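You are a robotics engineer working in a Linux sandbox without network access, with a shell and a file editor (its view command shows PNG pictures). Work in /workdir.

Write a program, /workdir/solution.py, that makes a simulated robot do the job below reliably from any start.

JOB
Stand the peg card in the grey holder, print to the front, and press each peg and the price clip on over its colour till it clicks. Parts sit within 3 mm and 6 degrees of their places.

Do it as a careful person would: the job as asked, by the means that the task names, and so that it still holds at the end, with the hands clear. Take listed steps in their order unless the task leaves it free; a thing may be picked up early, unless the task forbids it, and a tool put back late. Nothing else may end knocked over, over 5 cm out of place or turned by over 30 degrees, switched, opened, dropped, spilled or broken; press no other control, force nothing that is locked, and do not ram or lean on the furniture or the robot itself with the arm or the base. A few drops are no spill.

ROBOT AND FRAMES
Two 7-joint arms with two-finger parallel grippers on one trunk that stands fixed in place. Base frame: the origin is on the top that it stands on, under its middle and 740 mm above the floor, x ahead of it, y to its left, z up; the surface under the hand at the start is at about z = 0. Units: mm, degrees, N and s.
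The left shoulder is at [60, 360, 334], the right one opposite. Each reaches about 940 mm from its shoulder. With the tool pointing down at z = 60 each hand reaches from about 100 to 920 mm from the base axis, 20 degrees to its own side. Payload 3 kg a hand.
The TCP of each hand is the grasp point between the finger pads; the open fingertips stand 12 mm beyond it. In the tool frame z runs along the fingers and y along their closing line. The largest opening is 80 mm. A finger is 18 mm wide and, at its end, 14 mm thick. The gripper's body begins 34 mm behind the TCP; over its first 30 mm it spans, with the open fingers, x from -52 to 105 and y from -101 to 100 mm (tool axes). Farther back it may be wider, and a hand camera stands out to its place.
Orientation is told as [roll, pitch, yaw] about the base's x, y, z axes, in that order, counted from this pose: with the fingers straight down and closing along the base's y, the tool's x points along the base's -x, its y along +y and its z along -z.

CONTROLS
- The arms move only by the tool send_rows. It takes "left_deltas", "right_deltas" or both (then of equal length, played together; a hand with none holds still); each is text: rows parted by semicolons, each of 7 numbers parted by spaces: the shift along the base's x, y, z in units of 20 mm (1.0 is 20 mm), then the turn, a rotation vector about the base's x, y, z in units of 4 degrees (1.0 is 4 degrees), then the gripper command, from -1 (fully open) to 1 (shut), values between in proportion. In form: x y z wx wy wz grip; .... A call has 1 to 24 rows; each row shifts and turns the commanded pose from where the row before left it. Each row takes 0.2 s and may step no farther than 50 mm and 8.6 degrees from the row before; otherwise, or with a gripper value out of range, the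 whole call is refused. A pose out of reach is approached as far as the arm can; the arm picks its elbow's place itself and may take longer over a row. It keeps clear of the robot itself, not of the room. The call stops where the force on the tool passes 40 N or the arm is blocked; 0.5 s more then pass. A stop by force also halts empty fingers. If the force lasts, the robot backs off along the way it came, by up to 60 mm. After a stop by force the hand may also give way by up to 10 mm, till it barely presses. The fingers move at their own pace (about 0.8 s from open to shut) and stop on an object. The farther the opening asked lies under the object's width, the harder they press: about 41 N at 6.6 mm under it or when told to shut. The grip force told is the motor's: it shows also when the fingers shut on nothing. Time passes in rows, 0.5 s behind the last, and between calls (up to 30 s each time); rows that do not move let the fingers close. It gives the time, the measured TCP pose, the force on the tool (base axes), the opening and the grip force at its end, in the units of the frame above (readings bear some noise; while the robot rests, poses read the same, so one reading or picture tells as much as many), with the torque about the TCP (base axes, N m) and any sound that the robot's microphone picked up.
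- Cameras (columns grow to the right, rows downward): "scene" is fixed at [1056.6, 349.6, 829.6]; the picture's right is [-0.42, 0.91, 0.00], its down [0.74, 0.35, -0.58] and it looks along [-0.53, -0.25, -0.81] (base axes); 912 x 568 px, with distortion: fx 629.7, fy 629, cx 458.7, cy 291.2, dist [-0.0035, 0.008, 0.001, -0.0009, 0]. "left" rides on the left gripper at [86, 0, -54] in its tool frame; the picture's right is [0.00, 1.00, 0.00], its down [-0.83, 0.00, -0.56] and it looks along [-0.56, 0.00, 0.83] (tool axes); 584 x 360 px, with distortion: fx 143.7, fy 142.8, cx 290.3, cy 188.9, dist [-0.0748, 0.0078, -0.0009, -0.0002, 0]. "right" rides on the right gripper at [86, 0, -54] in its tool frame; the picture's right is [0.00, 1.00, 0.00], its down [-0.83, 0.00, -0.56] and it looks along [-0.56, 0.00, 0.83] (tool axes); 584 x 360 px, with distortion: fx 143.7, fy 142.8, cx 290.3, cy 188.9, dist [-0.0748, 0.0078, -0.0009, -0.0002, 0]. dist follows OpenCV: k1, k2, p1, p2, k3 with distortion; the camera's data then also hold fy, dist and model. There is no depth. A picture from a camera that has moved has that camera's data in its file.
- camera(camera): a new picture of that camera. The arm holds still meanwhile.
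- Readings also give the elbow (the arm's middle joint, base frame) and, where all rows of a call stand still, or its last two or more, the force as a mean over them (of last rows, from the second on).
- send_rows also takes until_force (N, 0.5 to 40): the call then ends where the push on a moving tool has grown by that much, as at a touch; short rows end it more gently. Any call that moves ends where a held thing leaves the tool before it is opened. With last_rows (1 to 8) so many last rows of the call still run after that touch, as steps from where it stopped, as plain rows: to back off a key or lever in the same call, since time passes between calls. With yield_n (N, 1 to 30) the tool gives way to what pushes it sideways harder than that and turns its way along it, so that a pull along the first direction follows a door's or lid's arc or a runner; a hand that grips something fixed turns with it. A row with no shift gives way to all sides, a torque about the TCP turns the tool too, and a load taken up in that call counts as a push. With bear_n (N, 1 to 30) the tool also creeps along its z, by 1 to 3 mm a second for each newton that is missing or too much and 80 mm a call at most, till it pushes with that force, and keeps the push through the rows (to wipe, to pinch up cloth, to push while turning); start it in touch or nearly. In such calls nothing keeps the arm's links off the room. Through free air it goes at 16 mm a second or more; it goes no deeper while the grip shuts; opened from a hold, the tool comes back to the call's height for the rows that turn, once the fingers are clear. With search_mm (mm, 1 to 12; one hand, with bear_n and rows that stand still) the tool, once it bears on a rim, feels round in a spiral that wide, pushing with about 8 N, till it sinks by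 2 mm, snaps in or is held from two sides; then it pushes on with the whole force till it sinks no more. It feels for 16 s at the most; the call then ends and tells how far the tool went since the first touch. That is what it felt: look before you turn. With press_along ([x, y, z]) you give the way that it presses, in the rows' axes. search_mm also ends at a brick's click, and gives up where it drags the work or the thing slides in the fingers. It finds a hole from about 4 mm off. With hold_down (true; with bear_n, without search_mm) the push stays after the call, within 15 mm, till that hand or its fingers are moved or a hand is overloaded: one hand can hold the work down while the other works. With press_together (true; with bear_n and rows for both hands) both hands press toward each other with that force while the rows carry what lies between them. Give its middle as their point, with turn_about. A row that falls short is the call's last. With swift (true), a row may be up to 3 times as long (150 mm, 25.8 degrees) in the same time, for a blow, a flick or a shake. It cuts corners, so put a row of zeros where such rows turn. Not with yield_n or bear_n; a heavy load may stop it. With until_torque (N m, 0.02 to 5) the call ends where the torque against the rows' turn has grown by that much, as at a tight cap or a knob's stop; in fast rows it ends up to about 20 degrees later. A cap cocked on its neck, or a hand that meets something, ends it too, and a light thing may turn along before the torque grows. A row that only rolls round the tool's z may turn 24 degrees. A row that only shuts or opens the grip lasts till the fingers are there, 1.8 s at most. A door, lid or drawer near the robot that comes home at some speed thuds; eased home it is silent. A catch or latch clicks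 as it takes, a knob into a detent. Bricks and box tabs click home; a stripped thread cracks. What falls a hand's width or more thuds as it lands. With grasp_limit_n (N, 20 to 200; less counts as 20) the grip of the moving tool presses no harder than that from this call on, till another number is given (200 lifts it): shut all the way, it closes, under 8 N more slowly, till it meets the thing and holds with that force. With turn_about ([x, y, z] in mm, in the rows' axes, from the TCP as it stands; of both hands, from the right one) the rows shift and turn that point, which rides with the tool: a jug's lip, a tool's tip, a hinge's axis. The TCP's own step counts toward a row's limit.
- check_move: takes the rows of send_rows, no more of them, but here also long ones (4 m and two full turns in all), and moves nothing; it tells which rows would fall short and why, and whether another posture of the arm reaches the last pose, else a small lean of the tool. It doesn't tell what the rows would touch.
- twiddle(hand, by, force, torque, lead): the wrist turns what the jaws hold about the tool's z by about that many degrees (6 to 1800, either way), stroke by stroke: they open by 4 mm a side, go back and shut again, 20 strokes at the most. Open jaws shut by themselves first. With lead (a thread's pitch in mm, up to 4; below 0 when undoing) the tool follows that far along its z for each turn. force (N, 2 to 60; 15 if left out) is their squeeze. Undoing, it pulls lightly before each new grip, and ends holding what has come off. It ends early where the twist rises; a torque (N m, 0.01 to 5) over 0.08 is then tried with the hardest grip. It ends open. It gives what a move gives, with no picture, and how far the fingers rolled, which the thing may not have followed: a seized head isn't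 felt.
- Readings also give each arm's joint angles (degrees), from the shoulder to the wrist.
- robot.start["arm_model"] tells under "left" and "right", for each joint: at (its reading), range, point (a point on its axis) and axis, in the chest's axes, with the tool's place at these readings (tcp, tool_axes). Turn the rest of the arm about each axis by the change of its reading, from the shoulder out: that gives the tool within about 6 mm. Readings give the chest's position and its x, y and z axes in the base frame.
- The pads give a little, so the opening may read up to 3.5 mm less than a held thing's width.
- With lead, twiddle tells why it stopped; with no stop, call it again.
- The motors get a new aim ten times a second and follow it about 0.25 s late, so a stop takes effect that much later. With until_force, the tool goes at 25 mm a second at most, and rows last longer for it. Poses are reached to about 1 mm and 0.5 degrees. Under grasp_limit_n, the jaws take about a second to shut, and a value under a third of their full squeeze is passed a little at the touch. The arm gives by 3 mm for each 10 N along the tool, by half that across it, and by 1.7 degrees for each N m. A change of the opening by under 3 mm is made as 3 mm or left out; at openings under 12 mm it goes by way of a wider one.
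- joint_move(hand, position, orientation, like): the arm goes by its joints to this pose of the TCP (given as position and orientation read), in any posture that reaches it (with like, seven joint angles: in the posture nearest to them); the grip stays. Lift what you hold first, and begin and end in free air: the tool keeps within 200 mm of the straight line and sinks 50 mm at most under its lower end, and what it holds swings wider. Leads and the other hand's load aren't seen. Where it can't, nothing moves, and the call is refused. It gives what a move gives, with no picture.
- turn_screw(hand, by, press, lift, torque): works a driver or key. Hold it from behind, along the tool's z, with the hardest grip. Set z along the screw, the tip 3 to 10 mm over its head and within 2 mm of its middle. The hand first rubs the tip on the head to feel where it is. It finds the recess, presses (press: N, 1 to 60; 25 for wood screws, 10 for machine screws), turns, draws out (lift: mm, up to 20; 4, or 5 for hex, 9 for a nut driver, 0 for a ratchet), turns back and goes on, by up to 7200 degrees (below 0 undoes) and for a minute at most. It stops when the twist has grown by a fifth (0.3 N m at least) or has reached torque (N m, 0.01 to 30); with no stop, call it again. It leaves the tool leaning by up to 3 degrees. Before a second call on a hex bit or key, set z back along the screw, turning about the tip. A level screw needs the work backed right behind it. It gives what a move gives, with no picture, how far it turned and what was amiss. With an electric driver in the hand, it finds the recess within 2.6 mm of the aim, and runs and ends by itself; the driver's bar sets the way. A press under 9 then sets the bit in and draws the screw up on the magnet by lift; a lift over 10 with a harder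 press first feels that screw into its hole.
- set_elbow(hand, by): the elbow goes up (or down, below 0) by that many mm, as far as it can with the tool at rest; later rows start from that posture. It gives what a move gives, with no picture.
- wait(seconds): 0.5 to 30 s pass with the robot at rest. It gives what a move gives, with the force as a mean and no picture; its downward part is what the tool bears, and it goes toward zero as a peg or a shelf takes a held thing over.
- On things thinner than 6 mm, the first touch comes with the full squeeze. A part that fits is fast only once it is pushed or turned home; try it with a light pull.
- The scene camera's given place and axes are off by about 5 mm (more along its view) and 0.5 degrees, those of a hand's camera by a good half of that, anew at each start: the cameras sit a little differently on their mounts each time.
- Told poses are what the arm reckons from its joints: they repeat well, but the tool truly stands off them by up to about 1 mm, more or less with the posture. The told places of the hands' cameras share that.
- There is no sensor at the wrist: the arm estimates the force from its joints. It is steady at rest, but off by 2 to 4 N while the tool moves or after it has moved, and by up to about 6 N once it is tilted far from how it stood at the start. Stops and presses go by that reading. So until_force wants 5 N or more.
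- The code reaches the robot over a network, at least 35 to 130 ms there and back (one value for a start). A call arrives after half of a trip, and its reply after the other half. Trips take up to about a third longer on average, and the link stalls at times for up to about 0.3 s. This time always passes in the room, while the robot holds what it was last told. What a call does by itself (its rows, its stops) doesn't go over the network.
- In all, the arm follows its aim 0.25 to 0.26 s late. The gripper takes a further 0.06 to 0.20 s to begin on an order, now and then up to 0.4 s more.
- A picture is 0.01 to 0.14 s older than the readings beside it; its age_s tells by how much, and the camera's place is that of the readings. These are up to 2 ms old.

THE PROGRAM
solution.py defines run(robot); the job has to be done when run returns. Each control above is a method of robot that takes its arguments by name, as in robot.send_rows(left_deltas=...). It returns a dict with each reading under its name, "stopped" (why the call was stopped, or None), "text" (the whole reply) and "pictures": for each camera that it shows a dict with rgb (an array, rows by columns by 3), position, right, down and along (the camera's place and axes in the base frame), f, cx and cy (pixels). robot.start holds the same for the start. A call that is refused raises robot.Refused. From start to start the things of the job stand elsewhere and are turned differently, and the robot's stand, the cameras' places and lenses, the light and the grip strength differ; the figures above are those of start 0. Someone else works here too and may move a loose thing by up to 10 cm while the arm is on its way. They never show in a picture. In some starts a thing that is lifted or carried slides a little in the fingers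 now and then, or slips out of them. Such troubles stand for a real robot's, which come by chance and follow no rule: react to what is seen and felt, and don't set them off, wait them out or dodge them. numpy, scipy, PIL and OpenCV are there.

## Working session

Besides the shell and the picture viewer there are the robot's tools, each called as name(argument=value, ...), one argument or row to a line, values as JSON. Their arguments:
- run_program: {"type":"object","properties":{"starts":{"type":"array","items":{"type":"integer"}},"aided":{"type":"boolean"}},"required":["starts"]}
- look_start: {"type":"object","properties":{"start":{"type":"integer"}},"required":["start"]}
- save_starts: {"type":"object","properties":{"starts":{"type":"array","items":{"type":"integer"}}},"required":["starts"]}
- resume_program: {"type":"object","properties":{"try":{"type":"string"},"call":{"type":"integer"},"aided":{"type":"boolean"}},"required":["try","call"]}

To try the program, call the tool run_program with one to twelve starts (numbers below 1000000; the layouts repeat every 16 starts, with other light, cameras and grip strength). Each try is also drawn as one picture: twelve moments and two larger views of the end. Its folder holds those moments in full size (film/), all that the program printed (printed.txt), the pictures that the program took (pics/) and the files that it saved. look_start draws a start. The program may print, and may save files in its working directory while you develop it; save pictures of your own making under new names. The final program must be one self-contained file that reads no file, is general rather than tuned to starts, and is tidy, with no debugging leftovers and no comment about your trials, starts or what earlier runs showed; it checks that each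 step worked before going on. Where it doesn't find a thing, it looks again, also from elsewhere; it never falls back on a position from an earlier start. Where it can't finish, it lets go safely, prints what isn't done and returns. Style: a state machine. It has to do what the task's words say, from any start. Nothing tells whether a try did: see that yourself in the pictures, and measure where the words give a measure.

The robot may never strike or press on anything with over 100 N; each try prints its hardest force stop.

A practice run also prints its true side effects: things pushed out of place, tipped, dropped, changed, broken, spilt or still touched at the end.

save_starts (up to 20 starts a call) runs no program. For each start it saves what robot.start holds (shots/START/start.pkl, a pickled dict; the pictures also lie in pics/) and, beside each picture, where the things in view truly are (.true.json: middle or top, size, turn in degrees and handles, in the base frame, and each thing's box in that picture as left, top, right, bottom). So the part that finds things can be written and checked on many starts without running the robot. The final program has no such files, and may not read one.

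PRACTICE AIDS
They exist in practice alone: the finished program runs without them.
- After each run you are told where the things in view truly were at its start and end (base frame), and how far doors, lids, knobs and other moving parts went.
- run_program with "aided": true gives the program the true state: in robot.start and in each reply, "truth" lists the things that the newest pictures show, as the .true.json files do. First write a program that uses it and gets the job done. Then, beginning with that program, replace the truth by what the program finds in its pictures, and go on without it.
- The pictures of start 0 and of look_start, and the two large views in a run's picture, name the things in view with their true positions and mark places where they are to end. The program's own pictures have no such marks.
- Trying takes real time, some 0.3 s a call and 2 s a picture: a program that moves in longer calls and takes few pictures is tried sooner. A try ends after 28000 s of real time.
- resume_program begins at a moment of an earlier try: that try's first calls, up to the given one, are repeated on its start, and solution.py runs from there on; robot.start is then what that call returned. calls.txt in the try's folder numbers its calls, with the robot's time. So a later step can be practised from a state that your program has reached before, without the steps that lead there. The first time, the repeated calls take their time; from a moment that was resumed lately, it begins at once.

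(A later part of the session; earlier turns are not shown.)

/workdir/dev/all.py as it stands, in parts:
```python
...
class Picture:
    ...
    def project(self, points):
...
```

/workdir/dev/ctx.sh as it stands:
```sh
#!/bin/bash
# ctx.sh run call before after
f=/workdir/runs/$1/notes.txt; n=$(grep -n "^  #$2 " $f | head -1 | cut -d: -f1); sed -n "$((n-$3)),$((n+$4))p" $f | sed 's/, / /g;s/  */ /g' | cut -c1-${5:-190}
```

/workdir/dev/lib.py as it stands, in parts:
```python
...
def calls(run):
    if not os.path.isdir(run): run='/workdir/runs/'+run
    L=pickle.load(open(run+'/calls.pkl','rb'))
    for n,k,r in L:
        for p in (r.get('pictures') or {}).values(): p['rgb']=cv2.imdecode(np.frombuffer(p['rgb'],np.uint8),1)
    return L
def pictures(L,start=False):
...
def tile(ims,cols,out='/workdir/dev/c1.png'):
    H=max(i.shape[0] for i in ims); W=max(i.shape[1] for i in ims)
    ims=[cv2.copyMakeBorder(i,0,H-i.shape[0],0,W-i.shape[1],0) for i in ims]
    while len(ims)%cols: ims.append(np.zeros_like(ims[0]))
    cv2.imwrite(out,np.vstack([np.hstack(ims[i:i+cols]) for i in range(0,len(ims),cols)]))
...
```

run_program(
  starts=[1600,1601,1602,1603,1604,1605,1606,1608,1611,1612,1613,1614],
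)

```text
start 1600: the program ran to its end; ended at 509 s after 424 calls; force stops 0; side effects: none; picture: runs/019_start1600/film.png
truly, at the start (base frame, mm): peg card middle [466.0, -31.0, 65.0], turned 173.0 degrees; red peg middle [685.0, 178.0, 46.0], turned -168.0 degrees; yellow peg middle [861.0, 215.0, 46.0], turned -168.0 degrees; green peg middle [203.0, 229.0, 46.0], turned 172.0 degrees; blue peg middle [274.0, 219.0, 46.0], turned 172.0 degrees; red peg middle [167.0, 234.0, 46.0], turned 172.0 degrees; yellow peg middle [756.0, 193.0, 46.0], turned -168.0 degrees; green peg middle [826.0, 208.0, 46.0], turned -168.0 degrees; blue peg middle [310.0, 214.0, 46.0], turned 172.0 degrees; red peg middle [239.0, 224.0, 46.0], turned 172.0 degrees; yellow peg middle [791.0, 200.0, 46.0], turned -168.0 degrees; green peg middle [132.0, 239.0, 46.0], turned 172.0 degrees; blue peg middle [720.0, 185.0, 46.0], turned -168.0 degrees; price clip middle [312.0, 114.0, 38.0], turned -174.0 degrees; leaflet middle [474.0, -225.0, 133.0], turned 169.0 degrees; card rest middle [466.0, -31.0, 14.0], turned 173.0 degrees
truly, at the end (base frame, mm): peg card middle [501.0, 50.0, 63.0], turned -180.0 degrees; red peg middle [550.0, 49.0, 109.0], turned 180.0 degrees; yellow peg middle [446.0, 49.0, 109.0], turned -180.0 degrees; green peg middle [509.0, 49.0, 109.0], turned -1.0 degrees; blue peg middle [404.0, 49.0, 109.0], turned 180.0 degrees; red peg middle [467.0, 49.0, 109.0], turned 1.0 degrees; yellow peg middle [613.0, 50.0, 109.0], turned 180.0 degrees; green peg middle [592.0, 50.0, 109.0], turned -180.0 degrees; blue peg middle [571.0, 49.0, 109.0], turned -180.0 degrees; red peg middle [634.0, 50.0, 109.0], turned -180.0 degrees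; yellow peg middle [530.0, 49.0, 109.0], turned 180.0 degrees; green peg middle [426.0, 49.0, 109.0], turned 0.0 degrees; blue peg middle [488.0, 49.0, 109.0], turned -180.0 degrees; price clip middle [373.0, 49.0, 117.0], turned 180.0 degrees; leaflet middle [474.0, -225.0, 133.0], turned 169.0 degrees

start 1601: the program ran to its end; ended at 190 s after 133 calls; force stops 0; side effects: none; picture: runs/019_start1601/film.png
truly, at the start (base frame, mm): peg card middle [526.0, 59.0, 65.0], turned 5.0 degrees; red peg middle [288.0, -172.0, 46.0], turned 5.0 degrees; yellow peg middle [109.0, -187.0, 46.0], turned 5.0 degrees; green peg middle [732.0, -201.0, 46.0], turned -26.0 degrees; blue peg middle [667.0, -169.0, 46.0], turned -26.0 degrees; red peg middle [764.0, -217.0, 46.0], turned -26.0 degrees; yellow peg middle [216.0, -178.0, 46.0], turned 5.0 degrees; green peg middle [145.0, -184.0, 46.0], turned 5.0 degrees; blue peg middle [635.0, -153.0, 46.0], turned -26.0 degrees; red peg middle [700.0, -185.0, 46.0], turned -26.0 degrees; yellow peg middle [181.0, -181.0, 46.0], turned 5.0 degrees; green peg middle [796.0, -233.0, 46.0], turned -26.0 degrees; blue peg middle [252.0, -175.0, 46.0], turned 5.0 degrees; price clip middle [826.0, 39.0, 38.0], turned 4.0 degrees; leaflet middle [575.0, 236.0, 133.0], turned -7.0 degrees; card rest middle [526.0, 59.0, 14.0], turned 5.0 degrees
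truly, at the end (base frame, mm): peg card middle [526.0, 59.0, 65.0], turned 5.0 degrees; red peg middle [288.0, -172.0, 46.0], turned 5.0 degrees; yellow peg middle [109.0, -187.0, 46.0], turned 5.0 degrees; green peg middle [732.0, -201.0, 46.0], turned -26.0 degrees; blue peg middle [667.0, -169.0, 46.0], turned -26.0 degrees; red peg middle [764.0, -217.0, 46.0], turned -26.0 degrees; yellow peg middle [216.0, -178.0, 46.0], turned 5.0 degrees; green peg middle [145.0, -184.0, 46.0], turned 5.0 degrees; blue peg middle [635.0, -153.0, 46.0], turned -26.0 degrees; red peg middle [700.0, -185.0, 46.0], turned -26.0 degrees; yellow peg middle [181.0, -181.0, 46.0], turned 5.0 degrees; green peg middle [796.0, -233.0, 46.0], turned -26.0 degrees; blue peg middle [252.0, -175.0, 46.0], turned 5.0 degrees; price clip middle [826.0, 39.0, 38.0], turned 4.0 degrees; leaflet middle [575.0, 236.0, 133.0], turned -7.0 degrees; card rest middle [526.0, 59.0, 14.0], turned 5.0 degrees
survey: the holder or the card is not seen clearly
survey: the holder or the card is not seen clearly
survey: the holder or the card is not seen clearly
survey: the holder or the card is not seen clearly
survey: the holder or the card is not seen clearly
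survey: the holder or the card is not seen clearly
survey: the left hand did not arrive: stopped in row 15 (left hand): the arm was blocked (forearm on something outside); the commanded pose is now the measured one
survey: the holder or the card is not seen clearly
survey: the holder or the card is not seen clearly
Not done: the card does not stand in the holder, and no part is on it.

start 1602: the program ran to its end; ended at 758 s after 1171 calls; force stops 0; side effects: none; picture: runs/019_start1602/film.png
truly, at the start (base frame, mm): peg card middle [482.0, -21.0, 65.0], turned 0.0 degrees; red peg middle [339.0, -255.0, 46.0], turned 28.0 degrees; yellow peg middle [181.0, -341.0, 46.0], turned 28.0 degrees; green peg middle [618.0, -201.0, 46.0], turned 5.0 degrees; blue peg middle [547.0, -207.0, 46.0], turned 5.0 degrees; red peg middle [654.0, -197.0, 46.0], turned 5.0 degrees; yellow peg middle [276.0, -289.0, 46.0], turned 28.0 degrees; green peg middle [212.0, -324.0, 46.0], turned 28.0 degrees; blue peg middle [511.0, -211.0, 46.0], turned 5.0 degrees; red peg middle [582.0, -204.0, 46.0], turned 5.0 degrees; yellow peg middle [244.0, -307.0, 46.0], turned 28.0 degrees; green peg middle [690.0, -194.0, 46.0], turned 5.0 degrees; blue peg middle [307.0, -272.0, 46.0], turned 28.0 degrees; price clip middle [706.0, -105.0, 38.0], turned 26.0 degrees; leaflet middle [508.0, 187.0, 133.0], turned 10.0 degrees; card rest middle [482.0, -21.0, 14.0], turned 0.0 degrees
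truly, at the end (base frame, mm): peg card middle [450.0, -100.0, 63.0], turned 0.0 degrees; red peg middle [316.0, -100.0, 109.0], turned 0.0 degrees; yellow peg middle [181.0, -341.0, 46.0], turned 28.0 degrees; green peg middle [526.0, -100.0, 109.0], turned 0.0 degrees; blue peg middle [547.0, -100.0, 109.0], turned 0.0 degrees; red peg middle [400.0, -100.0, 109.0], turned 1.0 degrees; yellow peg middle [421.0, -100.0, 109.0], turned 0.0 degrees; green peg middle [442.0, -100.0, 109.0], turned 1.0 degrees; blue peg middle [379.0, -100.0, 109.0], turned 1.0 degrees; red peg middle [485.0, -100.0, 110.0], turned 180.0 degrees; yellow peg middle [337.0, -100.0, 109.0], turned 0.0 degrees; green peg middle [358.0, -100.0, 109.0], turned 0.0 degrees; blue peg middle [463.0, -100.0, 109.0], turned 0.0 degrees; price clip middle [578.0, -100.0, 117.0], turned 0.0 degrees; leaflet middle [508.0, 187.0, 133.0], turned 10.0 degrees
regrip: the red peg is out of reach
take_part: no yellow part is in sight and in reach
take_part: no yellow part is in sight and in reach
take_part: no yellow part is in sight and in reach
take_part: no yellow part is in sight and in reach
take_part: no yellow part is in sight and in reach
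Not done: no part sits clicked and straight over bar 10 (yellow).

start 1603: the program ran to its end; ended at 567 s after 459 calls; force stops 0; side effects: none; picture: runs/019_start1603/film.png
truly, at the start (base frame, mm): peg card middle [466.0, -2.0, 65.0], turned 10.0 degrees; red peg middle [481.0, -215.0, 46.0], turned -9.0 degrees; yellow peg middle [303.0, -187.0, 46.0], turned -9.0 degrees; green peg middle [774.0, -192.0, 46.0], turned 5.0 degrees; blue peg middle [702.0, -199.0, 46.0], turned 5.0 degrees; red peg middle [810.0, -189.0, 46.0], turned 5.0 degrees; yellow peg middle [410.0, -204.0, 46.0], turned -9.0 degrees; green peg middle [338.0, -192.0, 46.0], turned -9.0 degrees; blue peg middle [666.0, -202.0, 46.0], turned 5.0 degrees; red peg middle [738.0, -196.0, 46.0], turned 5.0 degrees; yellow peg middle [374.0, -198.0, 46.0], turned -9.0 degrees; green peg middle [846.0, -186.0, 46.0], turned 5.0 degrees; blue peg middle [445.0, -209.0, 46.0], turned -9.0 degrees; price clip middle [812.0, -3.0, 38.0], turned 32.0 degrees; card rest middle [466.0, -2.0, 14.0], turned 10.0 degrees; leaflet middle [517.0, 276.0, 133.0], turned 20.0 degrees
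truly, at the end (base frame, mm): peg card middle [551.0, -100.0, 63.0], turned 0.0 degrees; red peg middle [585.0, -100.0, 109.0], turned 0.0 degrees; yellow peg middle [437.0, -100.0, 109.0], turned 0.0 degrees; green peg middle [543.0, -100.0, 109.0], turned 0.0 degrees; blue peg middle [480.0, -100.0, 109.0], turned 180.0 degrees; red peg middle [416.0, -100.0, 109.0], turned 0.0 degrees; yellow peg middle [606.0, -100.0, 109.0], turned 0.0 degrees; green peg middle [458.0, -100.0, 109.0], turned 0.0 degrees; blue peg middle [565.0, -100.0, 109.0], turned -180.0 degrees; red peg middle [501.0, -100.0, 109.0], turned 0.0 degrees; yellow peg middle [522.0, -100.0, 109.0], turned 180.0 degrees; green peg middle [628.0, -100.0, 109.0], turned 0.0 degrees; blue peg middle [648.0, -100.0, 109.0], turned 0.0 degrees; price clip middle [679.0, -100.0, 117.0], turned 0.0 degrees; leaflet middle [517.0, 276.0, 133.0], turned 20.0 degrees

start 1604: the program ran to its end; ended at 520 s after 404 calls; force stops 0; side effects: none; picture: runs/019_start1604/film.png
truly, at the start (base frame, mm): peg card middle [569.0, 49.0, 65.0], turned 2.0 degrees; red peg middle [268.0, -222.0, 46.0], turned -37.0 degrees; yellow peg middle [126.0, -112.0, 46.0], turned -37.0 degrees; green peg middle [768.0, -185.0, 46.0], turned 29.0 degrees; blue peg middle [705.0, -220.0, 46.0], turned 29.0 degrees; red peg middle [800.0, -168.0, 46.0], turned 29.0 degrees; yellow peg middle [211.0, -178.0, 46.0], turned -37.0 degrees; green peg middle [154.0, -134.0, 46.0], turned -37.0 degrees; blue peg middle [673.0, -237.0, 46.0], turned 29.0 degrees; red peg middle [736.0, -202.0, 46.0], turned 29.0 degrees; yellow peg middle [183.0, -156.0, 46.0], turned -37.0 degrees; green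 peg middle [831.0, -150.0, 46.0], turned 29.0 degrees; blue peg middle [240.0, -200.0, 46.0], turned -37.0 degrees; price clip middle [732.0, -13.0, 38.0], turned -19.0 degrees; leaflet middle [583.0, 253.0, 133.0], turned -12.0 degrees; card rest middle [569.0, 49.0, 14.0], turned 2.0 degrees
truly, at the end (base frame, mm): peg card middle [500.0, -50.0, 63.0], turned 0.0 degrees; red peg middle [533.0, -50.0, 109.0], turned 0.0 degrees; yellow peg middle [387.0, -50.0, 109.0], turned 0.0 degrees; green peg middle [408.0, -50.0, 109.0], turned 0.0 degrees; blue peg middle [429.0, -50.0, 109.0], turned 0.0 degrees; red peg middle [450.0, -50.0, 109.0], turned 0.0 degrees; yellow peg middle [470.0, -50.0, 109.0], turned 0.0 degrees; green peg middle [492.0, -50.0, 109.0], turned 0.0 degrees; blue peg middle [597.0, -50.0, 109.0], turned 0.0 degrees; red peg middle [365.0, -50.0, 109.0], turned 0.0 degrees; yellow peg middle [555.0, -50.0, 109.0], turned 0.0 degrees; green peg middle [576.0, -50.0, 109.0], turned 0.0 degrees; blue peg middle [513.0, -50.0, 109.0], turned 0.0 degrees; price clip middle [628.0, -50.0, 117.0], turned 0.0 degrees; leaflet middle [583.0, 253.0, 133.0], turned -12.0 degrees

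start 1605: the program ran to its end; ended at 492 s after 390 calls; force stops 0; side effects: none; picture: runs/019_start1605/film.png
truly, at the start (base frame, mm): peg card middle [577.0, 29.0, 65.0], turned 6.0 degrees; red peg middle [382.0, -250.0, 46.0], turned -12.0 degrees; yellow peg middle [206.0, -211.0, 46.0], turned -12.0 degrees; green peg middle [712.0, -263.0, 46.0], turned -21.0 degrees; blue peg middle [645.0, -237.0, 46.0], turned -21.0 degrees; red peg middle [746.0, -276.0, 46.0], turned -21.0 degrees; yellow peg middle [311.0, -234.0, 46.0], turned -12.0 degrees; green peg middle [241.0, -219.0, 46.0], turned -12.0 degrees; blue peg middle [612.0, -224.0, 46.0], turned -21.0 degrees; red peg middle [679.0, -250.0, 46.0], turned -21.0 degrees; yellow peg middle [276.0, -227.0, 46.0], turned -12.0 degrees; green peg middle [780.0, -289.0, 46.0], turned -21.0 degrees; blue peg middle [346.0, -242.0, 46.0], turned -12.0 degrees; price clip middle [732.0, -129.0, 38.0], turned -28.0 degrees; leaflet middle [536.0, 201.0, 133.0], turned 2.0 degrees; card rest middle [577.0, 29.0, 14.0], turned 6.0 degrees
truly, at the end (base frame, mm): peg card middle [501.0, -50.0, 63.0], turned 0.0 degrees; red peg middle [450.0, -50.0, 109.0], turned 0.0 degrees; yellow peg middle [555.0, -50.0, 109.0], turned 0.0 degrees; green peg middle [409.0, -50.0, 109.0], turned 0.0 degrees; blue peg middle [598.0, -50.0, 109.0], turned 0.0 degrees; red peg middle [535.0, -50.0, 109.0], turned 0.0 degrees; yellow peg middle [387.0, -50.0, 109.0], turned 0.0 degrees; green peg middle [577.0, -50.0, 109.0], turned 0.0 degrees; blue peg middle [429.0, -50.0, 109.0], turned 0.0 degrees; red peg middle [368.0, -50.0, 109.0], turned 0.0 degrees; yellow peg middle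 [471.0, -50.0, 109.0], turned 0.0 degrees; green peg middle [494.0, -50.0, 109.0], turned 0.0 degrees; blue peg middle [514.0, -50.0, 109.0], turned 0.0 degrees; price clip middle [629.0, -50.0, 117.0], turned 0.0 degrees; leaflet middle [536.0, 201.0, 133.0], turned 2.0 degrees

start 1606: the program ran to its end; ended at 594 s after 512 calls; force stops 0; side effects: none; picture: runs/019_start1606/film.png
truly, at the start (base frame, mm): peg card middle [476.0, 40.0, 65.0], turned 1.0 degrees; red peg middle [402.0, -269.0, 46.0], turned -4.0 degrees; yellow peg middle [223.0, -256.0, 46.0], turned -4.0 degrees; green peg middle [709.0, -145.0, 46.0], turned -11.0 degrees; blue peg middle [639.0, -131.0, 46.0], turned -11.0 degrees; red peg middle [745.0, -152.0, 46.0], turned -11.0 degrees; yellow peg middle [330.0, -264.0, 46.0], turned -4.0 degrees; green peg middle [258.0, -258.0, 46.0], turned -4.0 degrees; blue peg middle [603.0, -124.0, 46.0], turned -11.0 degrees; red peg middle [674.0, -138.0, 46.0], turned -11.0 degrees; yellow peg middle [294.0, -261.0, 46.0], turned -4.0 degrees; green peg middle [780.0, -159.0, 46.0], turned -11.0 degrees; blue peg middle [366.0, -266.0, 46.0], turned -4.0 degrees; price clip middle [754.0, 18.0, 38.0], turned -10.0 degrees; card rest middle [476.0, 40.0, 14.0], turned 1.0 degrees; clip rail middle [754.0, 18.0, 15.0], turned -10.0 degrees
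truly, at the end (base frame, mm): peg card middle [500.0, -50.0, 63.0], turned 0.0 degrees; red peg middle [366.0, -50.0, 109.0], turned 0.0 degrees; yellow peg middle [556.0, -50.0, 110.0], turned 0.0 degrees; green peg middle [492.0, -51.0, 109.0], turned 0.0 degrees; blue peg middle [513.0, -50.0, 109.0], turned 1.0 degrees; red peg middle [534.0, -50.0, 109.0], turned 0.0 degrees; yellow peg middle [387.0, -50.0, 109.0], turned 0.0 degrees; green peg middle [408.0, -50.0, 109.0], turned 0.0 degrees; blue peg middle [597.0, -51.0, 109.0], turned 0.0 degrees; red peg middle [450.0, -50.0, 109.0], turned 0.0 degrees; yellow peg middle [471.0, -50.0, 109.0], turned 0.0 degrees; green peg middle [576.0, -51.0, 109.0], turned 0.0 degrees; blue peg middle [429.0, -50.0, 109.0], turned 0.0 degrees; price clip middle [628.0, -51.0, 117.0], turned 0.0 degrees; leaflet middle [545.0, 321.0, 133.0], turned -1.0 degrees
regrip: the green peg is out of reach
regrip: the green peg is out of reach

start 1608: the program ran to its end; ended at 588 s after 523 calls; force stops 0; side effects: none; picture: runs/019_start1608/film.png
truly, at the start (base frame, mm): peg card middle [578.0, 8.0, 65.0], turned -1.0 degrees; red peg middle [331.0, -298.0, 46.0], turned -32.0 degrees; yellow peg middle [178.0, -203.0, 46.0], turned -32.0 degrees; green peg middle [675.0, -194.0, 46.0], turned -7.0 degrees; blue peg middle [603.0, -186.0, 46.0], turned -7.0 degrees; red peg middle [710.0, -198.0, 46.0], turned -7.0 degrees; yellow peg middle [270.0, -260.0, 46.0], turned -32.0 degrees; green peg middle [209.0, -222.0, 46.0], turned -32.0 degrees; blue peg middle [567.0, -181.0, 46.0], turned -7.0 degrees; red peg middle [639.0, -190.0, 46.0], turned -7.0 degrees; yellow peg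 middle [240.0, -241.0, 46.0], turned -32.0 degrees; green peg middle [746.0, -202.0, 46.0], turned -7.0 degrees; blue peg middle [301.0, -279.0, 46.0], turned -32.0 degrees; price clip middle [788.0, 6.0, 38.0], turned -28.0 degrees; leaflet middle [391.0, 170.0, 133.0], turned -5.0 degrees; card rest middle [578.0, 8.0, 14.0], turned -1.0 degrees
truly, at the end (base frame, mm): peg card middle [501.0, -100.0, 63.0], turned 0.0 degrees; red peg middle [451.0, -99.0, 109.0], turned 0.0 degrees; yellow peg middle [557.0, -99.0, 109.0], turned 0.0 degrees; green peg middle [409.0, -99.0, 109.0], turned 1.0 degrees; blue peg middle [514.0, -99.0, 109.0], turned 180.0 degrees; red peg middle [367.0, -99.0, 109.0], turned 0.0 degrees; yellow peg middle [387.0, -99.0, 109.0], turned 0.0 degrees; green peg middle [577.0, -99.0, 109.0], turned 0.0 degrees; blue peg middle [598.0, -99.0, 109.0], turned 0.0 degrees; red peg middle [535.0, -99.0, 109.0], turned 0.0 degrees; yellow peg middle [472.0, -99.0, 109.0], turned 1.0 degrees; green peg middle [493.0, -99.0, 109.0], turned 0.0 degrees; blue peg middle [430.0, -99.0, 109.0], turned 1.0 degrees; price clip middle [629.0, -99.0, 117.0], turned 0.0 degrees; leaflet middle [391.0, 170.0, 133.0], turned -5.0 degrees
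regrip: the yellow peg is out of reach

start 1611: the program ran to its end; ended at 521 s after 415 calls; force stops 0; side effects: none; picture: runs/019_start1611/film.png
truly, at the start (base frame, mm): peg card middle [531.0, 68.0, 65.0], turned -18.0 degrees; red peg middle [429.0, -166.0, 46.0], turned -17.0 degrees; yellow peg middle [257.0, -114.0, 46.0], turned -17.0 degrees; green peg middle [709.0, -179.0, 46.0], turned -9.0 degrees; blue peg middle [638.0, -168.0, 46.0], turned -9.0 degrees; red peg middle [744.0, -184.0, 46.0], turned -9.0 degrees; yellow peg middle [360.0, -145.0, 46.0], turned -17.0 degrees; green peg middle [291.0, -125.0, 46.0], turned -17.0 degrees; blue peg middle [602.0, -163.0, 46.0], turned -9.0 degrees; red peg middle [673.0, -173.0, 46.0], turned -9.0 degrees; yellow peg middle [326.0, -135.0, 46.0], turned -17.0 degrees; green peg middle [780.0, -189.0, 46.0], turned -9.0 degrees; blue peg middle [395.0, -156.0, 46.0], turned -17.0 degrees; price clip middle [742.0, -48.0, 38.0], turned 18.0 degrees; leaflet middle [615.0, 289.0, 133.0], turned -2.0 degrees; card rest middle [531.0, 68.0, 14.0], turned -18.0 degrees
truly, at the end (base frame, mm): peg card middle [499.0, -50.0, 63.0], turned 0.0 degrees; red peg middle [366.0, -50.0, 109.0], turned 0.0 degrees; yellow peg middle [386.0, -50.0, 109.0], turned 0.0 degrees; green peg middle [408.0, -50.0, 109.0], turned 0.0 degrees; blue peg middle [512.0, -50.0, 109.0], turned -1.0 degrees; red peg middle [533.0, -50.0, 109.0], turned 0.0 degrees; yellow peg middle [555.0, -50.0, 109.0], turned 0.0 degrees; green peg middle [576.0, -50.0, 109.0], turned -1.0 degrees; blue peg middle [429.0, -50.0, 109.0], turned 0.0 degrees; red peg middle [450.0, -50.0, 109.0],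 turned 0.0 degrees; yellow peg middle [471.0, -50.0, 109.0], turned -180.0 degrees; green peg middle [492.0, -50.0, 109.0], turned 0.0 degrees; blue peg middle [597.0, -50.0, 109.0], turned 0.0 degrees; price clip middle [627.0, -50.0, 117.0], turned 0.0 degrees; leaflet middle [615.0, 289.0, 133.0], turned -2.0 degrees

start 1612: the program ran to its end; ended at 650 s after 497 calls; force stops 0; side effects: none; picture: runs/019_start1612/film.png
truly, at the start (base frame, mm): peg card middle [446.0, 35.0, 65.0], turned -5.0 degrees; red peg middle [333.0, -142.0, 46.0], turned 19.0 degrees; yellow peg middle [162.0, -200.0, 46.0], turned 19.0 degrees; green peg middle [691.0, -198.0, 46.0], turned -31.0 degrees; blue peg middle [629.0, -162.0, 46.0], turned -31.0 degrees; red peg middle [722.0, -217.0, 46.0], turned -31.0 degrees; yellow peg middle [265.0, -165.0, 46.0], turned 19.0 degrees; green peg middle [196.0, -188.0, 46.0], turned 19.0 degrees; blue peg middle [598.0, -144.0, 46.0], turned -31.0 degrees; red peg middle [660.0, -180.0, 46.0], turned -31.0 degrees; yellow peg middle [230.0, -177.0, 46.0], turned 19.0 degrees; green peg middle [753.0, -235.0, 46.0], turned -31.0 degrees; blue peg middle [299.0, -154.0, 46.0], turned 19.0 degrees; price clip middle [679.0, -57.0, 38.0], turned 15.0 degrees; clip rail middle [679.0, -57.0, 15.0], turned 15.0 degrees; card rest middle [446.0, 35.0, 14.0], turned -5.0 degrees
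truly, at the end (base frame, mm): peg card middle [401.0, -50.0, 63.0], turned 0.0 degrees; red peg middle [435.0, -50.0, 109.0], turned 0.0 degrees; yellow peg middle [372.0, -50.0, 109.0], turned 0.0 degrees; green peg middle [309.0, -50.0, 109.0], turned 0.0 degrees; blue peg middle [415.0, -50.0, 109.0], turned 0.0 degrees; red peg middle [351.0, -50.0, 109.0], turned 0.0 degrees; yellow peg middle [455.0, -50.0, 109.0], turned 0.0 degrees; green peg middle [476.0, -50.0, 109.0], turned 0.0 degrees; blue peg middle [331.0, -50.0, 109.0], turned 0.0 degrees; red peg middle [268.0, -50.0, 109.0], turned -1.0 degrees; yellow peg middle [288.0, -50.0, 109.0], turned 0.0 degrees; green peg middle [394.0, -50.0, 109.0], turned 0.0 degrees; blue peg middle [499.0, -50.0, 109.0], turned -180.0 degrees; price clip middle [529.0, -50.0, 117.0], turned 0.0 degrees; leaflet middle [444.0, 339.0, 133.0], turned -6.0 degrees
take_part: the price clip is not where it was

start 1613: the program ran to its end; ended at 595 s after 442 calls; force stops 0; side effects: none; picture: runs/019_start1613/film.png
truly, at the start (base frame, mm): peg card middle [496.0, 49.0, 65.0], turned -4.0 degrees; red peg middle [459.0, -199.0, 46.0], turned 36.0 degrees; yellow peg middle [313.0, -304.0, 46.0], turned 36.0 degrees; green peg middle [813.0, -163.0, 46.0], turned 27.0 degrees; blue peg middle [748.0, -195.0, 46.0], turned 27.0 degrees; red peg middle [845.0, -146.0, 46.0], turned 27.0 degrees; yellow peg middle [401.0, -241.0, 46.0], turned 36.0 degrees; green peg middle [342.0, -283.0, 46.0], turned 36.0 degrees; blue peg middle [716.0, -211.0, 46.0], turned 27.0 degrees; red peg middle [780.0, -179.0, 46.0], turned 27.0 degrees; yellow peg middle [372.0, -262.0, 46.0],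 turned 36.0 degrees; green peg middle [877.0, -130.0, 46.0], turned 27.0 degrees; blue peg middle [430.0, -220.0, 46.0], turned 36.0 degrees; price clip middle [767.0, 30.0, 38.0], turned -15.0 degrees; peg rail middle [386.0, -252.0, 15.0], turned 36.0 degrees; leaflet middle [531.0, 279.0, 133.0], turned -19.0 degrees
truly, at the end (base frame, mm): peg card middle [549.0, -50.0, 63.0], turned 0.0 degrees; red peg middle [416.0, -50.0, 109.0], turned 0.0 degrees; yellow peg middle [436.0, -50.0, 109.0], turned 0.0 degrees; green peg middle [542.0, -50.0, 110.0], turned 0.0 degrees; blue peg middle [479.0, -50.0, 109.0], turned 0.0 degrees; red peg middle [582.0, -50.0, 109.0], turned 0.0 degrees; yellow peg middle [521.0, -50.0, 109.0], turned 0.0 degrees; green peg middle [458.0, -50.0, 109.0], turned 0.0 degrees; blue peg middle [563.0, -50.0, 110.0], turned 0.0 degrees; red peg middle [500.0, -50.0, 110.0], turned 0.0 degrees; yellow peg middle [603.0, -50.0, 109.0], turned 0.0 degrees; green peg middle [624.0, -50.0, 109.0], turned 0.0 degrees; blue peg middle [645.0, -50.0, 109.0], turned 0.0 degrees; price clip middle [677.0, -50.0, 117.0], turned 0.0 degrees; leaflet middle [531.0, 279.0, 133.0], turned -19.0 degrees
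stand_card: the card is not seen in the hand
stand_card: the left hand did not arrive: stopped in row 5 (left hand): the held thing left the tool; the commanded pose is now the measured one

start 1614: the program ran to its end; ended at 499 s after 420 calls; force stops 0; side effects: none; picture: runs/019_start1614/film.png
truly, at the start (base frame, mm): peg card middle [600.0, -18.0, 65.0], turned -176.0 degrees; red peg middle [619.0, 160.0, 46.0], turned -151.0 degrees; yellow peg middle [777.0, 246.0, 46.0], turned -151.0 degrees; green peg middle [240.0, 236.0, 46.0], turned 142.0 degrees; blue peg middle [297.0, 192.0, 46.0], turned 142.0 degrees; red peg middle [211.0, 258.0, 46.0], turned 142.0 degrees; yellow peg middle [682.0, 194.0, 46.0], turned -151.0 degrees; green peg middle [746.0, 229.0, 46.0], turned -151.0 degrees; blue peg middle [325.0, 170.0, 46.0], turned 142.0 degrees; red peg middle [268.0, 214.0, 46.0], turned 142.0 degrees; yellow peg middle [714.0, 212.0, 46.0], turned -151.0 degrees; green peg middle [183.0, 280.0, 46.0], turned 142.0 degrees; blue peg middle [651.0, 177.0, 46.0], turned -151.0 degrees; price clip middle [229.0, 78.0, 38.0], turned 171.0 degrees; leaflet middle [373.0, -209.0, 133.0], turned 173.0 degrees; peg rail middle [698.0, 203.0, 15.0], turned -151.0 degrees
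truly, at the end (base frame, mm): peg card middle [501.0, 50.0, 63.0], turned 180.0 degrees; red peg middle [468.0, 50.0, 109.0], turned -180.0 degrees; yellow peg middle [615.0, 50.0, 109.0], turned -180.0 degrees; green peg middle [594.0, 50.0, 109.0], turned 180.0 degrees; blue peg middle [573.0, 50.0, 109.0], turned 180.0 degrees; red peg middle [551.0, 50.0, 109.0], turned 0.0 degrees; yellow peg middle [447.0, 50.0, 109.0], turned -180.0 degrees; green peg middle [510.0, 50.0, 109.0], turned -180.0 degrees; blue peg middle [405.0, 50.0, 109.0], turned 180.0 degrees; red peg middle [634.0, 50.0, 110.0], turned -180.0 degrees; yellow peg middle [531.0, 50.0, 109.0], turned -180.0 degrees; green peg middle [425.0, 50.0, 109.0], turned 0.0 degrees; blue peg middle [488.0, 50.0, 109.0], turned -180.0 degrees; price clip middle [373.0, 51.0, 117.0], turned -180.0 degrees; leaflet middle [373.0, -209.0, 133.0], turned 173.0 degrees
slide_on: the left hand has no free way
```

```bash
cd /workdir && python dev/rep.py 019
```

```text
019_start1600 L0 calls 424 surv 1 regrip 0 clicked 13 sup 0.83 worst [1.1 0.8 0.9 0.4 2.  0.2] leansup 0.76 [('', -0.08)]
     #353 inhand 1.0 [ 0.25  0.03 -1.43  0.03 -9.83  0.02] 2.0
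019_start1601 L1 calls 133 surv 0 regrip 0 clicked 0  leansup 1 []
     #17 TROUBLE the holder or the card is not seen clearly
     #32 TROUBLE the holder or the card is not seen clearly
     #47 TROUBLE the holder or the card is not seen clearly
     #62 TROUBLE the holder or the card is not seen clearly
     #77 TROUBLE the holder or the card is not seen clearly
     #92 TROUBLE the holder or the card is not seen clearly
     #100 TROUBLE the left hand did not arrive: stopped in row 15 (left hand): the arm was blocked (forearm on something outside); the commanded pose is now the measured one
     #115 TROUBLE the holder or the card is not seen clearly
     #131 TROUBLE the holder or the card is not seen clearly
019_start1602 L2 calls 1171 surv 7 regrip 3 clicked 12 sup 0.83 worst [ 3.7  0.6  9.2  0.6 12.3  0.3] leansup 0.66 [('8', 0.35), ('', 0.44)]
     #294 TROUBLE the red peg is out of reach
     #728 TROUBLE no yellow part is in sight and in reach
     #825 TROUBLE no yellow part is in sight and in reach
     #922 TROUBLE no yellow part is in sight and in reach
     #1019 TROUBLE no yellow part is in sight and in reach
     #1116 TROUBLE no yellow part is in sight and in reach
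019_start1603 L3 calls 459 surv 1 regrip 4 clicked 13 sup 0.82 worst [0.8 0.8 0.6 0.6 2.2 0.3] leansup 0.8 [('', 0.47)]
019_start1604 L4 calls 404 surv 2 regrip 0 clicked 13 sup 0.83 worst [0.7 0.4 0.8 0.4 1.7 0.2] leansup 0.94 [('', 0.35)]
019_start1605 L5 calls 390 surv 1 regrip 0 clicked 13 sup 0.79 worst [0.9 0.5 0.7 0.3 1.3 0.2] leansup 0.83 [('', 0.45)]
019_start1606 L6 calls 512 surv 3 regrip 5 clicked 13 sup 0.80 worst [0.8 0.5 0.8 1.3 0.8 1. ] leansup 0.8 [('10', 0.21), ('10', 0.25), ('10', 0.42), ('6', 1.43), ('', 0.56)]
     #402 TROUBLE the green peg is out of reach
     #432 TROUBLE the green peg is out of reach
019_start1608 L8 calls 523 surv 2 regrip 4 clicked 13 sup 0.83 worst [0.9 0.7 0.5 1.1 1.5 0.6] leansup 0.8 [('9', 0.65), ('9', 0.56), ('', 0.15)]
     #469 TROUBLE the yellow peg is out of reach
019_start1611 L11 calls 415 surv 1 regrip 2 clicked 13 sup 0.82 worst [0.8 0.5 0.7 0.3 1.7 0.2] leansup 0.84 [('', 0.32)]
019_start1612 L12 calls 497 surv 3 regrip 3 clicked 13 sup 0.81 worst [1.1 0.9 0.7 0.4 1.5 0.4] leansup 0.69 [('11', 0.03), ('', 0.51)]
     #379 inhand 1.0 [ 0.13  0.11 -3.72  0.17 -2.55 -0.  ] 2.0
     #392 TROUBLE the price clip is not where it was
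019_start1613 L13 calls 442 surv 3 regrip 0 clicked 13 sup 0.83 worst [1.  0.5 1.1 0.3 1.6 0.2] leansup 0.82 [('', 0.77)]
     #28 TROUBLE the card is not seen in the hand
     #32 TROUBLE the left hand did not arrive: stopped in row 5 (left hand): the held thing left the tool; the commanded pose is now the measured one
019_start1614 L14 calls 420 surv 1 regrip 0 clicked 13 sup 0.80 worst [1.2 0.4 0.9 0.4 1.5 0.1] leansup 0.46 [('', 0.64)]
     #341 TROUBLE the left hand has no free way
     #347 inhand 0.78 [-0.    0.25  0.69  0.19  0.18  0.15] 0.0
```

```bash
cd /workdir && dev/ctx.sh 019_start1613 28 14 34 200; echo; dev/ctx.sh 019_start1601 17 20 3 170; dev/ctx.sh 019_start1601 100 5 3 170
```

```text
STATE take_card None
 #17 check every row is in reach
 #18 t38 r [550.0 -254.3 230.4] [-0.4 -24.6 90.4] F [1.0 -0.7 0.6] w 80.1 0.0 
 #19 check every row is in reach
 #20 t42 l [495.6 48.9 150.0] [0.4 0.1 -3.5] F [0.1 0.9 1.0] w 36.0 0.2 
 #21 camera right
rest 0.9136904761904762 0.9942857142857143 [-0.15 -0.3 -0. 0. 0. -0.1 ]
 #22 t43 l [496.0 48.3 142.2] [0.0 -0.3 -4.0] F [0.1 0.4 0.6] w 36.0 0.0 
 #23 t46 l [496.4 48.4 97.9] [-0.3 0.1 -3.5] F [0.0 0.0 1.1] w 36.0 0.1 {'until_force': 9} 
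 #24 t47 l [496.4 48.4 98.0] [-0.3 0.1 -3.5] F [-0.1 -0.1 1.0] w 2.8 27.1 
 #25 t48 l [496.5 48.5 128.4] [-0.3 0.1 -3.5] F [0.0 0.1 -2.2] w 2.4 28.0 
STATE stand_card None
 #26 check every row is in reach
 #27 t50 l [550.3 -50.4 141.0] [0.3 0.0 -0.1] F [-1.4 0.8 0.0] w 3.8 28.0 
 #28 camera right
TROUBLE the card is not seen in the hand
STATE recover None
 #29 camera scene
 #30 t53 l [550.2 -49.4 175.5] [0.2 0.1 -0.1] F [0.3 1.4 -1.6] w 2.4 27.6 
STATE stand_card None
 #31 check every row is in reach
 #32 t55 l [550.2 -50.6 141.0] [0.1 0.1 -0.2] F [0.0 -0.4 1.0] w 0.0 21.5 stopped in row 5 (left hand): the held thing left the tool; the commanded pose is now the measured one
TROUBLE the left hand did not arrive: stopped in row 5 (left hand): the held thing left the tool; the commanded pose is now the measured one
STATE recover None
 #33 camera scene
 #34 t57 l [550.3 -50.5 141.2] [0.1 0.1 -0.2] F [0.1 -0.5 1.0] w 28.0 0.1 
 #35 t58 l [550.0 -50.4 180.9] [0.1 0.1 -0.2] F [0.5 -0.7 -1.2] w 28.0 0.0 
STATE survey None
 #36 check every row is in reach
 #37 t61 l [457.3 148.8 419.9] [0.0 0.0 -4.8] F [-0.5 -0.9 -1.3] w 28.0 0.0 
 #38 t62 l [459.4 360.0 470.3] [0.1 0.1 0.0] F [-0.7 -1.1 -1.0] w 28.0 0.0 {'hand': 'left' 'position': [459.9 360.1 470.0] 'orientation': [0.0 0.0 0.0] 'like': [-0.0 -30 0 127 0 83 0]} 
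 #39 check every row is in reach
 #40 t67 r [310.1 -149.8 310.1] [0.0 0.2 -0.1] F [-0.4 -0.1 1.3] w 80.1 0.0 
 #41 camera right
 #42 check every row is in reach
 #43 t71 r [430.2 -190.3 309.9] [0.2 -0.3 89.9] F [0.6 0.8 0.2] w 80.1 0.1 
 #44 camera right
 #45 check every row is in reach
 #46 t74 r [649.9 -150.0 310.0] [-0.2 0.2 90.0] F [-0.2 -1.5 -0.2] w 80.1 0.0 
 #47 camera right
 #48 check every row is in reach
 #49 t78 r [759.8 -130.1 310.2] [0.1 -0.2 -179.9] F [-0.5 -2.4 -0.3] w 80.1 0.0 
 #50 camera right
survey [ 0.35 -2.79 -5.78 -0.18 0.12 -0.04] [('holder' [550.0 -48.8]) ('card' [545.5 6.1]) ('card rest' [545.1 6.0]) ('leaflet' [503.2 195.0]) ('rail' [795.4 -170.4]) ('rail' [385.4 -250.1]) ('rail' [
STATE take_card None
 #51 check every row is in reach
 #52 t92 r [549.3 -253.5 230.3] [-0.2 -25.0 90.2] F [0.3 -0.3 -0.3] w 80.1 0.1 
 #53 check every row is in reach
 #54 t97 l [544.8 5.7 149.2] [-0.2 0.0 0.6] F [-0.4 -1.8 0.0] w 36.0 0.0 

 #95 check every row is in reach
 #96 t140 l [384.5 145.3 310.4] [0.0 0.1 -7.5] F [1.3 -0.9 -0.5] w 80.0 0.2 
 #97 t141 l [369.2 150.1 310.0] [0.0 0.2 -0.3] F [-0.2 2.2 0.8] w 80.0 0.1 
 #98 camera left
 #99 check every row is in reach
 #100 t145 l [489.8 190.6 309.8] [0.3 0.1 -89.9] F [-0.2 0.5 0.4] w 80.0 0.0 stopped in row 15 (left hand): the arm was blocked (forearm on something outside); the comman
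TROUBLE the left hand did not arrive: stopped in row 15 (left hand): the arm was blocked (forearm on something outside); the commanded pose is now the measured one
STATE recover None
 #101 camera scenesed: invalid option -- '1'
Usage: sed [OPTION]... {script-only-if-no-other-script} [input-file]...

  -n, --quiet, --silent
                 suppress automatic printing of pattern space
      --debug
                 annotate program execution
  -e script, --expression=script
                 add the script to the commands to be executed
  -f script-file, --file=script-file
                 add the contents of script-file to the commands to be executed
  --follow-symlinks
                 follow symlinks when processing in place
  -i[SUFFIX], --in-place[=SUFFIX]
                 edit files in place (makes backup if SUFFIX supplied)
  -l N, --line-length=N
                 specify the desired line-wrap length for the 'l' command
  --posix
                 disable all GNU extensions.
  -E, -r, --regexp-extended
                 use extended regular expressions in the script
                 (for portability use POSIX -E).
  -s, --separate
                 consider files as separate rather than as a single,
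                 continuous long stream.
      --sandbox
                 operate in sandbox mode (disable e/r/w commands).
  -u, --unbuffered
                 load minimal amounts of data from the input files and flush
                 the output buffers more often
  -z, --null-data
                 separate lines by NUL characters
      --help     display this help and exit
      --version  output version information and exit

If no -e, --expression, -f, or --file option is given, then the first
non-option argument is taken as the sed script to interpret.  All
remaining arguments are names of input files; if no input files are
specified, then the standard input is read.

GNU sed home page: <https://www.gnu.org/software/sed/>.
General help using GNU software: <https://www.gnu.org/gethelp/>.
```

View /workdir/runs/019_start1601/film.png

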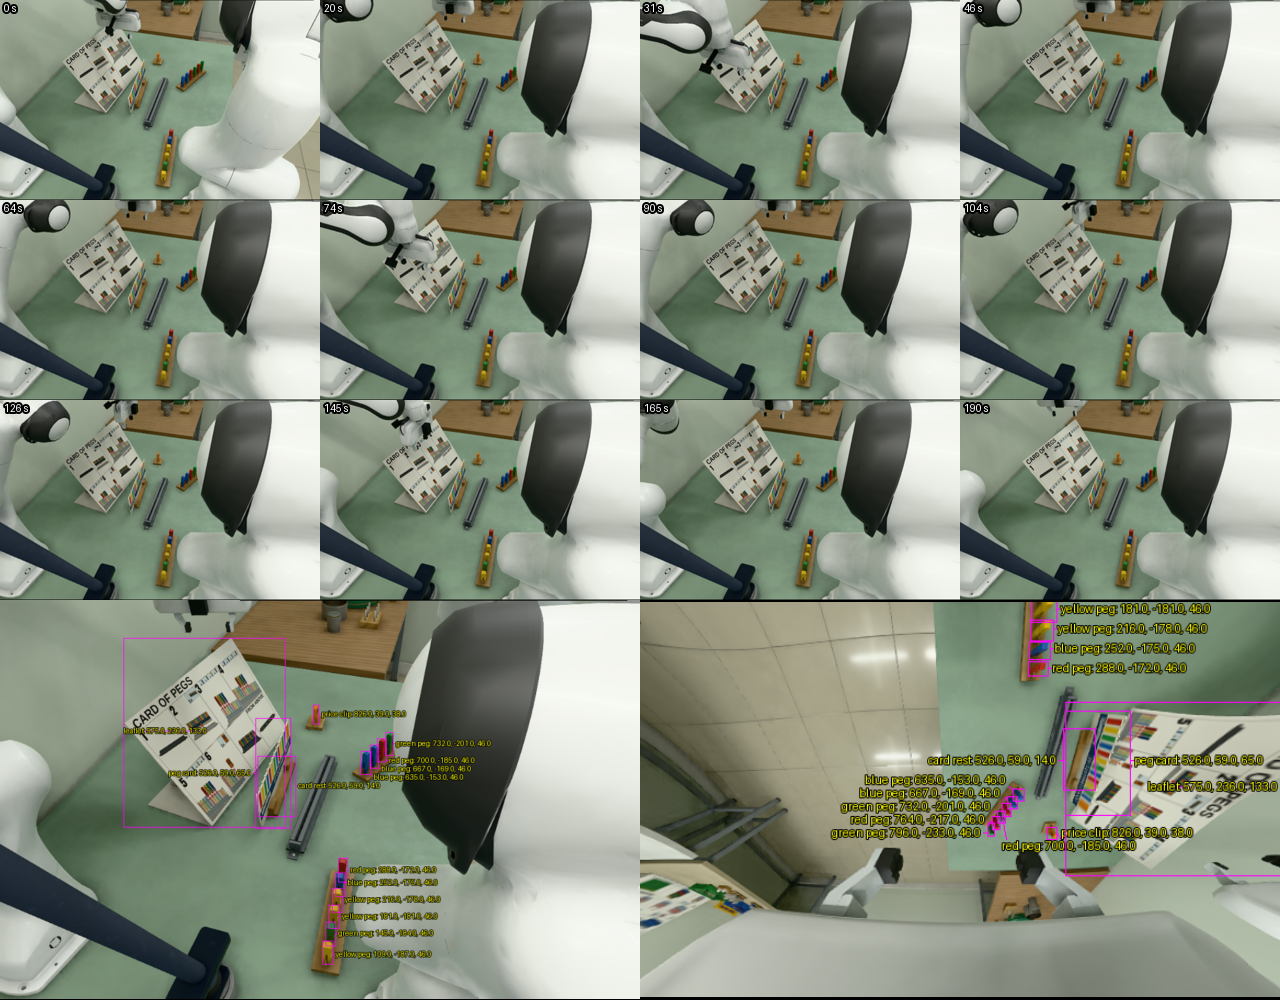

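```bash
cd /workdir/dev && cat > t.py <<'E'
from lib import *
L=calls('019_start1613'); P={p.call:p for p in pictures(L)}
ims=[]
for c in (21,28,29,33):
    im=np.ascontiguousarray(P[c].data['rgb'][...,::-1])
    ctr=P[c].project(np.array([[530,0,90.]]))[0].astype(int)
    x0=max(0,ctr[0]-150); y0=max(0,ctr[1]-100)
    ims.append(cv2.resize(im[y0:y0+200,x0:x0+300],None,fx=2.2,fy=2.2,interpolation=cv2.INTER_CUBIC))
tile(ims,2)
for i in (25,27): print(L[i][1]); print(L[i][2]['text'][:900])
E
python t.py
```

```text
{'left_deltas': '0.00000 0.00000 0.37500 -0.00000 0.00000 0.00000 1.00000; 0.00000 0.00000 0.37500 -0.00000 0.00000 0.00000 1.00000; 0.00000 0.00000 0.37500 -0.00000 0.00000 0.00000 1.00000; 0.00000 0.00000 0.37500 -0.00000 0.00000 0.00000 1.00000'}
time_s: 48.3
left_position: [496.5, 48.5, 128.4]
left_orientation: [-0.3, 0.1, -3.5]
left_ft_force: [0.0, 0.1, -2.2]
left_wrist_torque: [0.07, 0.03, -0.14]
left_gripper_width: 2.4
left_gripper_force: 28.0
left_joint angles: [15.8, 17.8, 19.1, 130.2, -9.9, 33.3, 38.9]
left_elbow: [217.0, 287.8, 611.2]
right_position: [550.0, -254.2, 230.3]
right_orientation: [-0.4, -24.6, 90.4]
right_ft_force: [0.7, -0.4, 0.5]
right_wrist_torque: [0.11, 0.28, -0.21]
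right_gripper_width: 80.1
right_gripper_force: 0.0
right_joint angles: [12.9, 0.1, -6.6, 136.1, 34.9, 46.4, -109.0]
right_elbow: [142.0, -351.1, 650.0]
left joints allow a turn about the tool's z of: [280.0, -90.0]
chest position: [-0.1, 0.1, 334.0]
chest axes: [[1.0, 0.0, 0.0], [0.0, 1.0, 0.0], [0.0, 0.0, 1.0]]
{'left_deltas': '0.00000 0.00000 0.63000 -0.00000 0.00000 0.00000 1.00000; 0.96599 -1.57997 0.00000 0.02454 -0.00960 0.28617 1.00000; 0.89892 -1.63844 0.00000 0.02473 -0.00911 0.28617 1.00000; 0.82952 -1.69450 0.00000 0.02491 -0.00861 0.28617 1.00000; 0.00000 0.00000 0.00000 -0.00000 -0.00000 -0.00000 1.00000; 0.00000 -0.00000 0.00000 -0.00000 0.00000 0.00000 1.00000'}
time_s: 50.3
left_position: [550.3, -50.4, 141.0]
left_orientation: [0.3, 0.0, -0.1]
left_ft_force: [-1.4, 0.8, 0.0]
left_mean force: [-1.17, 0.26, 0.09]
left_wrist_torque: [0.17, -0.15, 0.09]
left_gripper_width: 3.8
left_gripper_force: 28.0
left_joint angles: [23.8, 30.7, 17.4, 106.6, -12.9, 44.8, 48.0]
left_elbow: [258.9, 244.9, 565.9]
right_position: [549.9, -254.5, 230.4]
right_orientation: [-0.4, -24.6, 90.4]
right_ft_force: [-0.4, -0.7, 0.3]
right_mean force: [-0.3, -0.68, 0.32]
right_wrist_torque: [0.16, 0.07, -0.07]
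right_gripper_width: 80.1
right_gripper_force: 0.0
right_joint angles: [12.9, 0.1, -6.6, 136.1, 34.9, 46.4, -109.0]
right_elbow: [142.0, -351.1, 650.0]
left joints allow a turn about the tool's z of: [280.0, -110.0]
chest position: [-0.1, 0.1, 334.0]
chest axes: [[1.0, -0.0001, 0.0], [0.0001, 1.0, 0.0], [0.0, 0.0, 1.0]]
```

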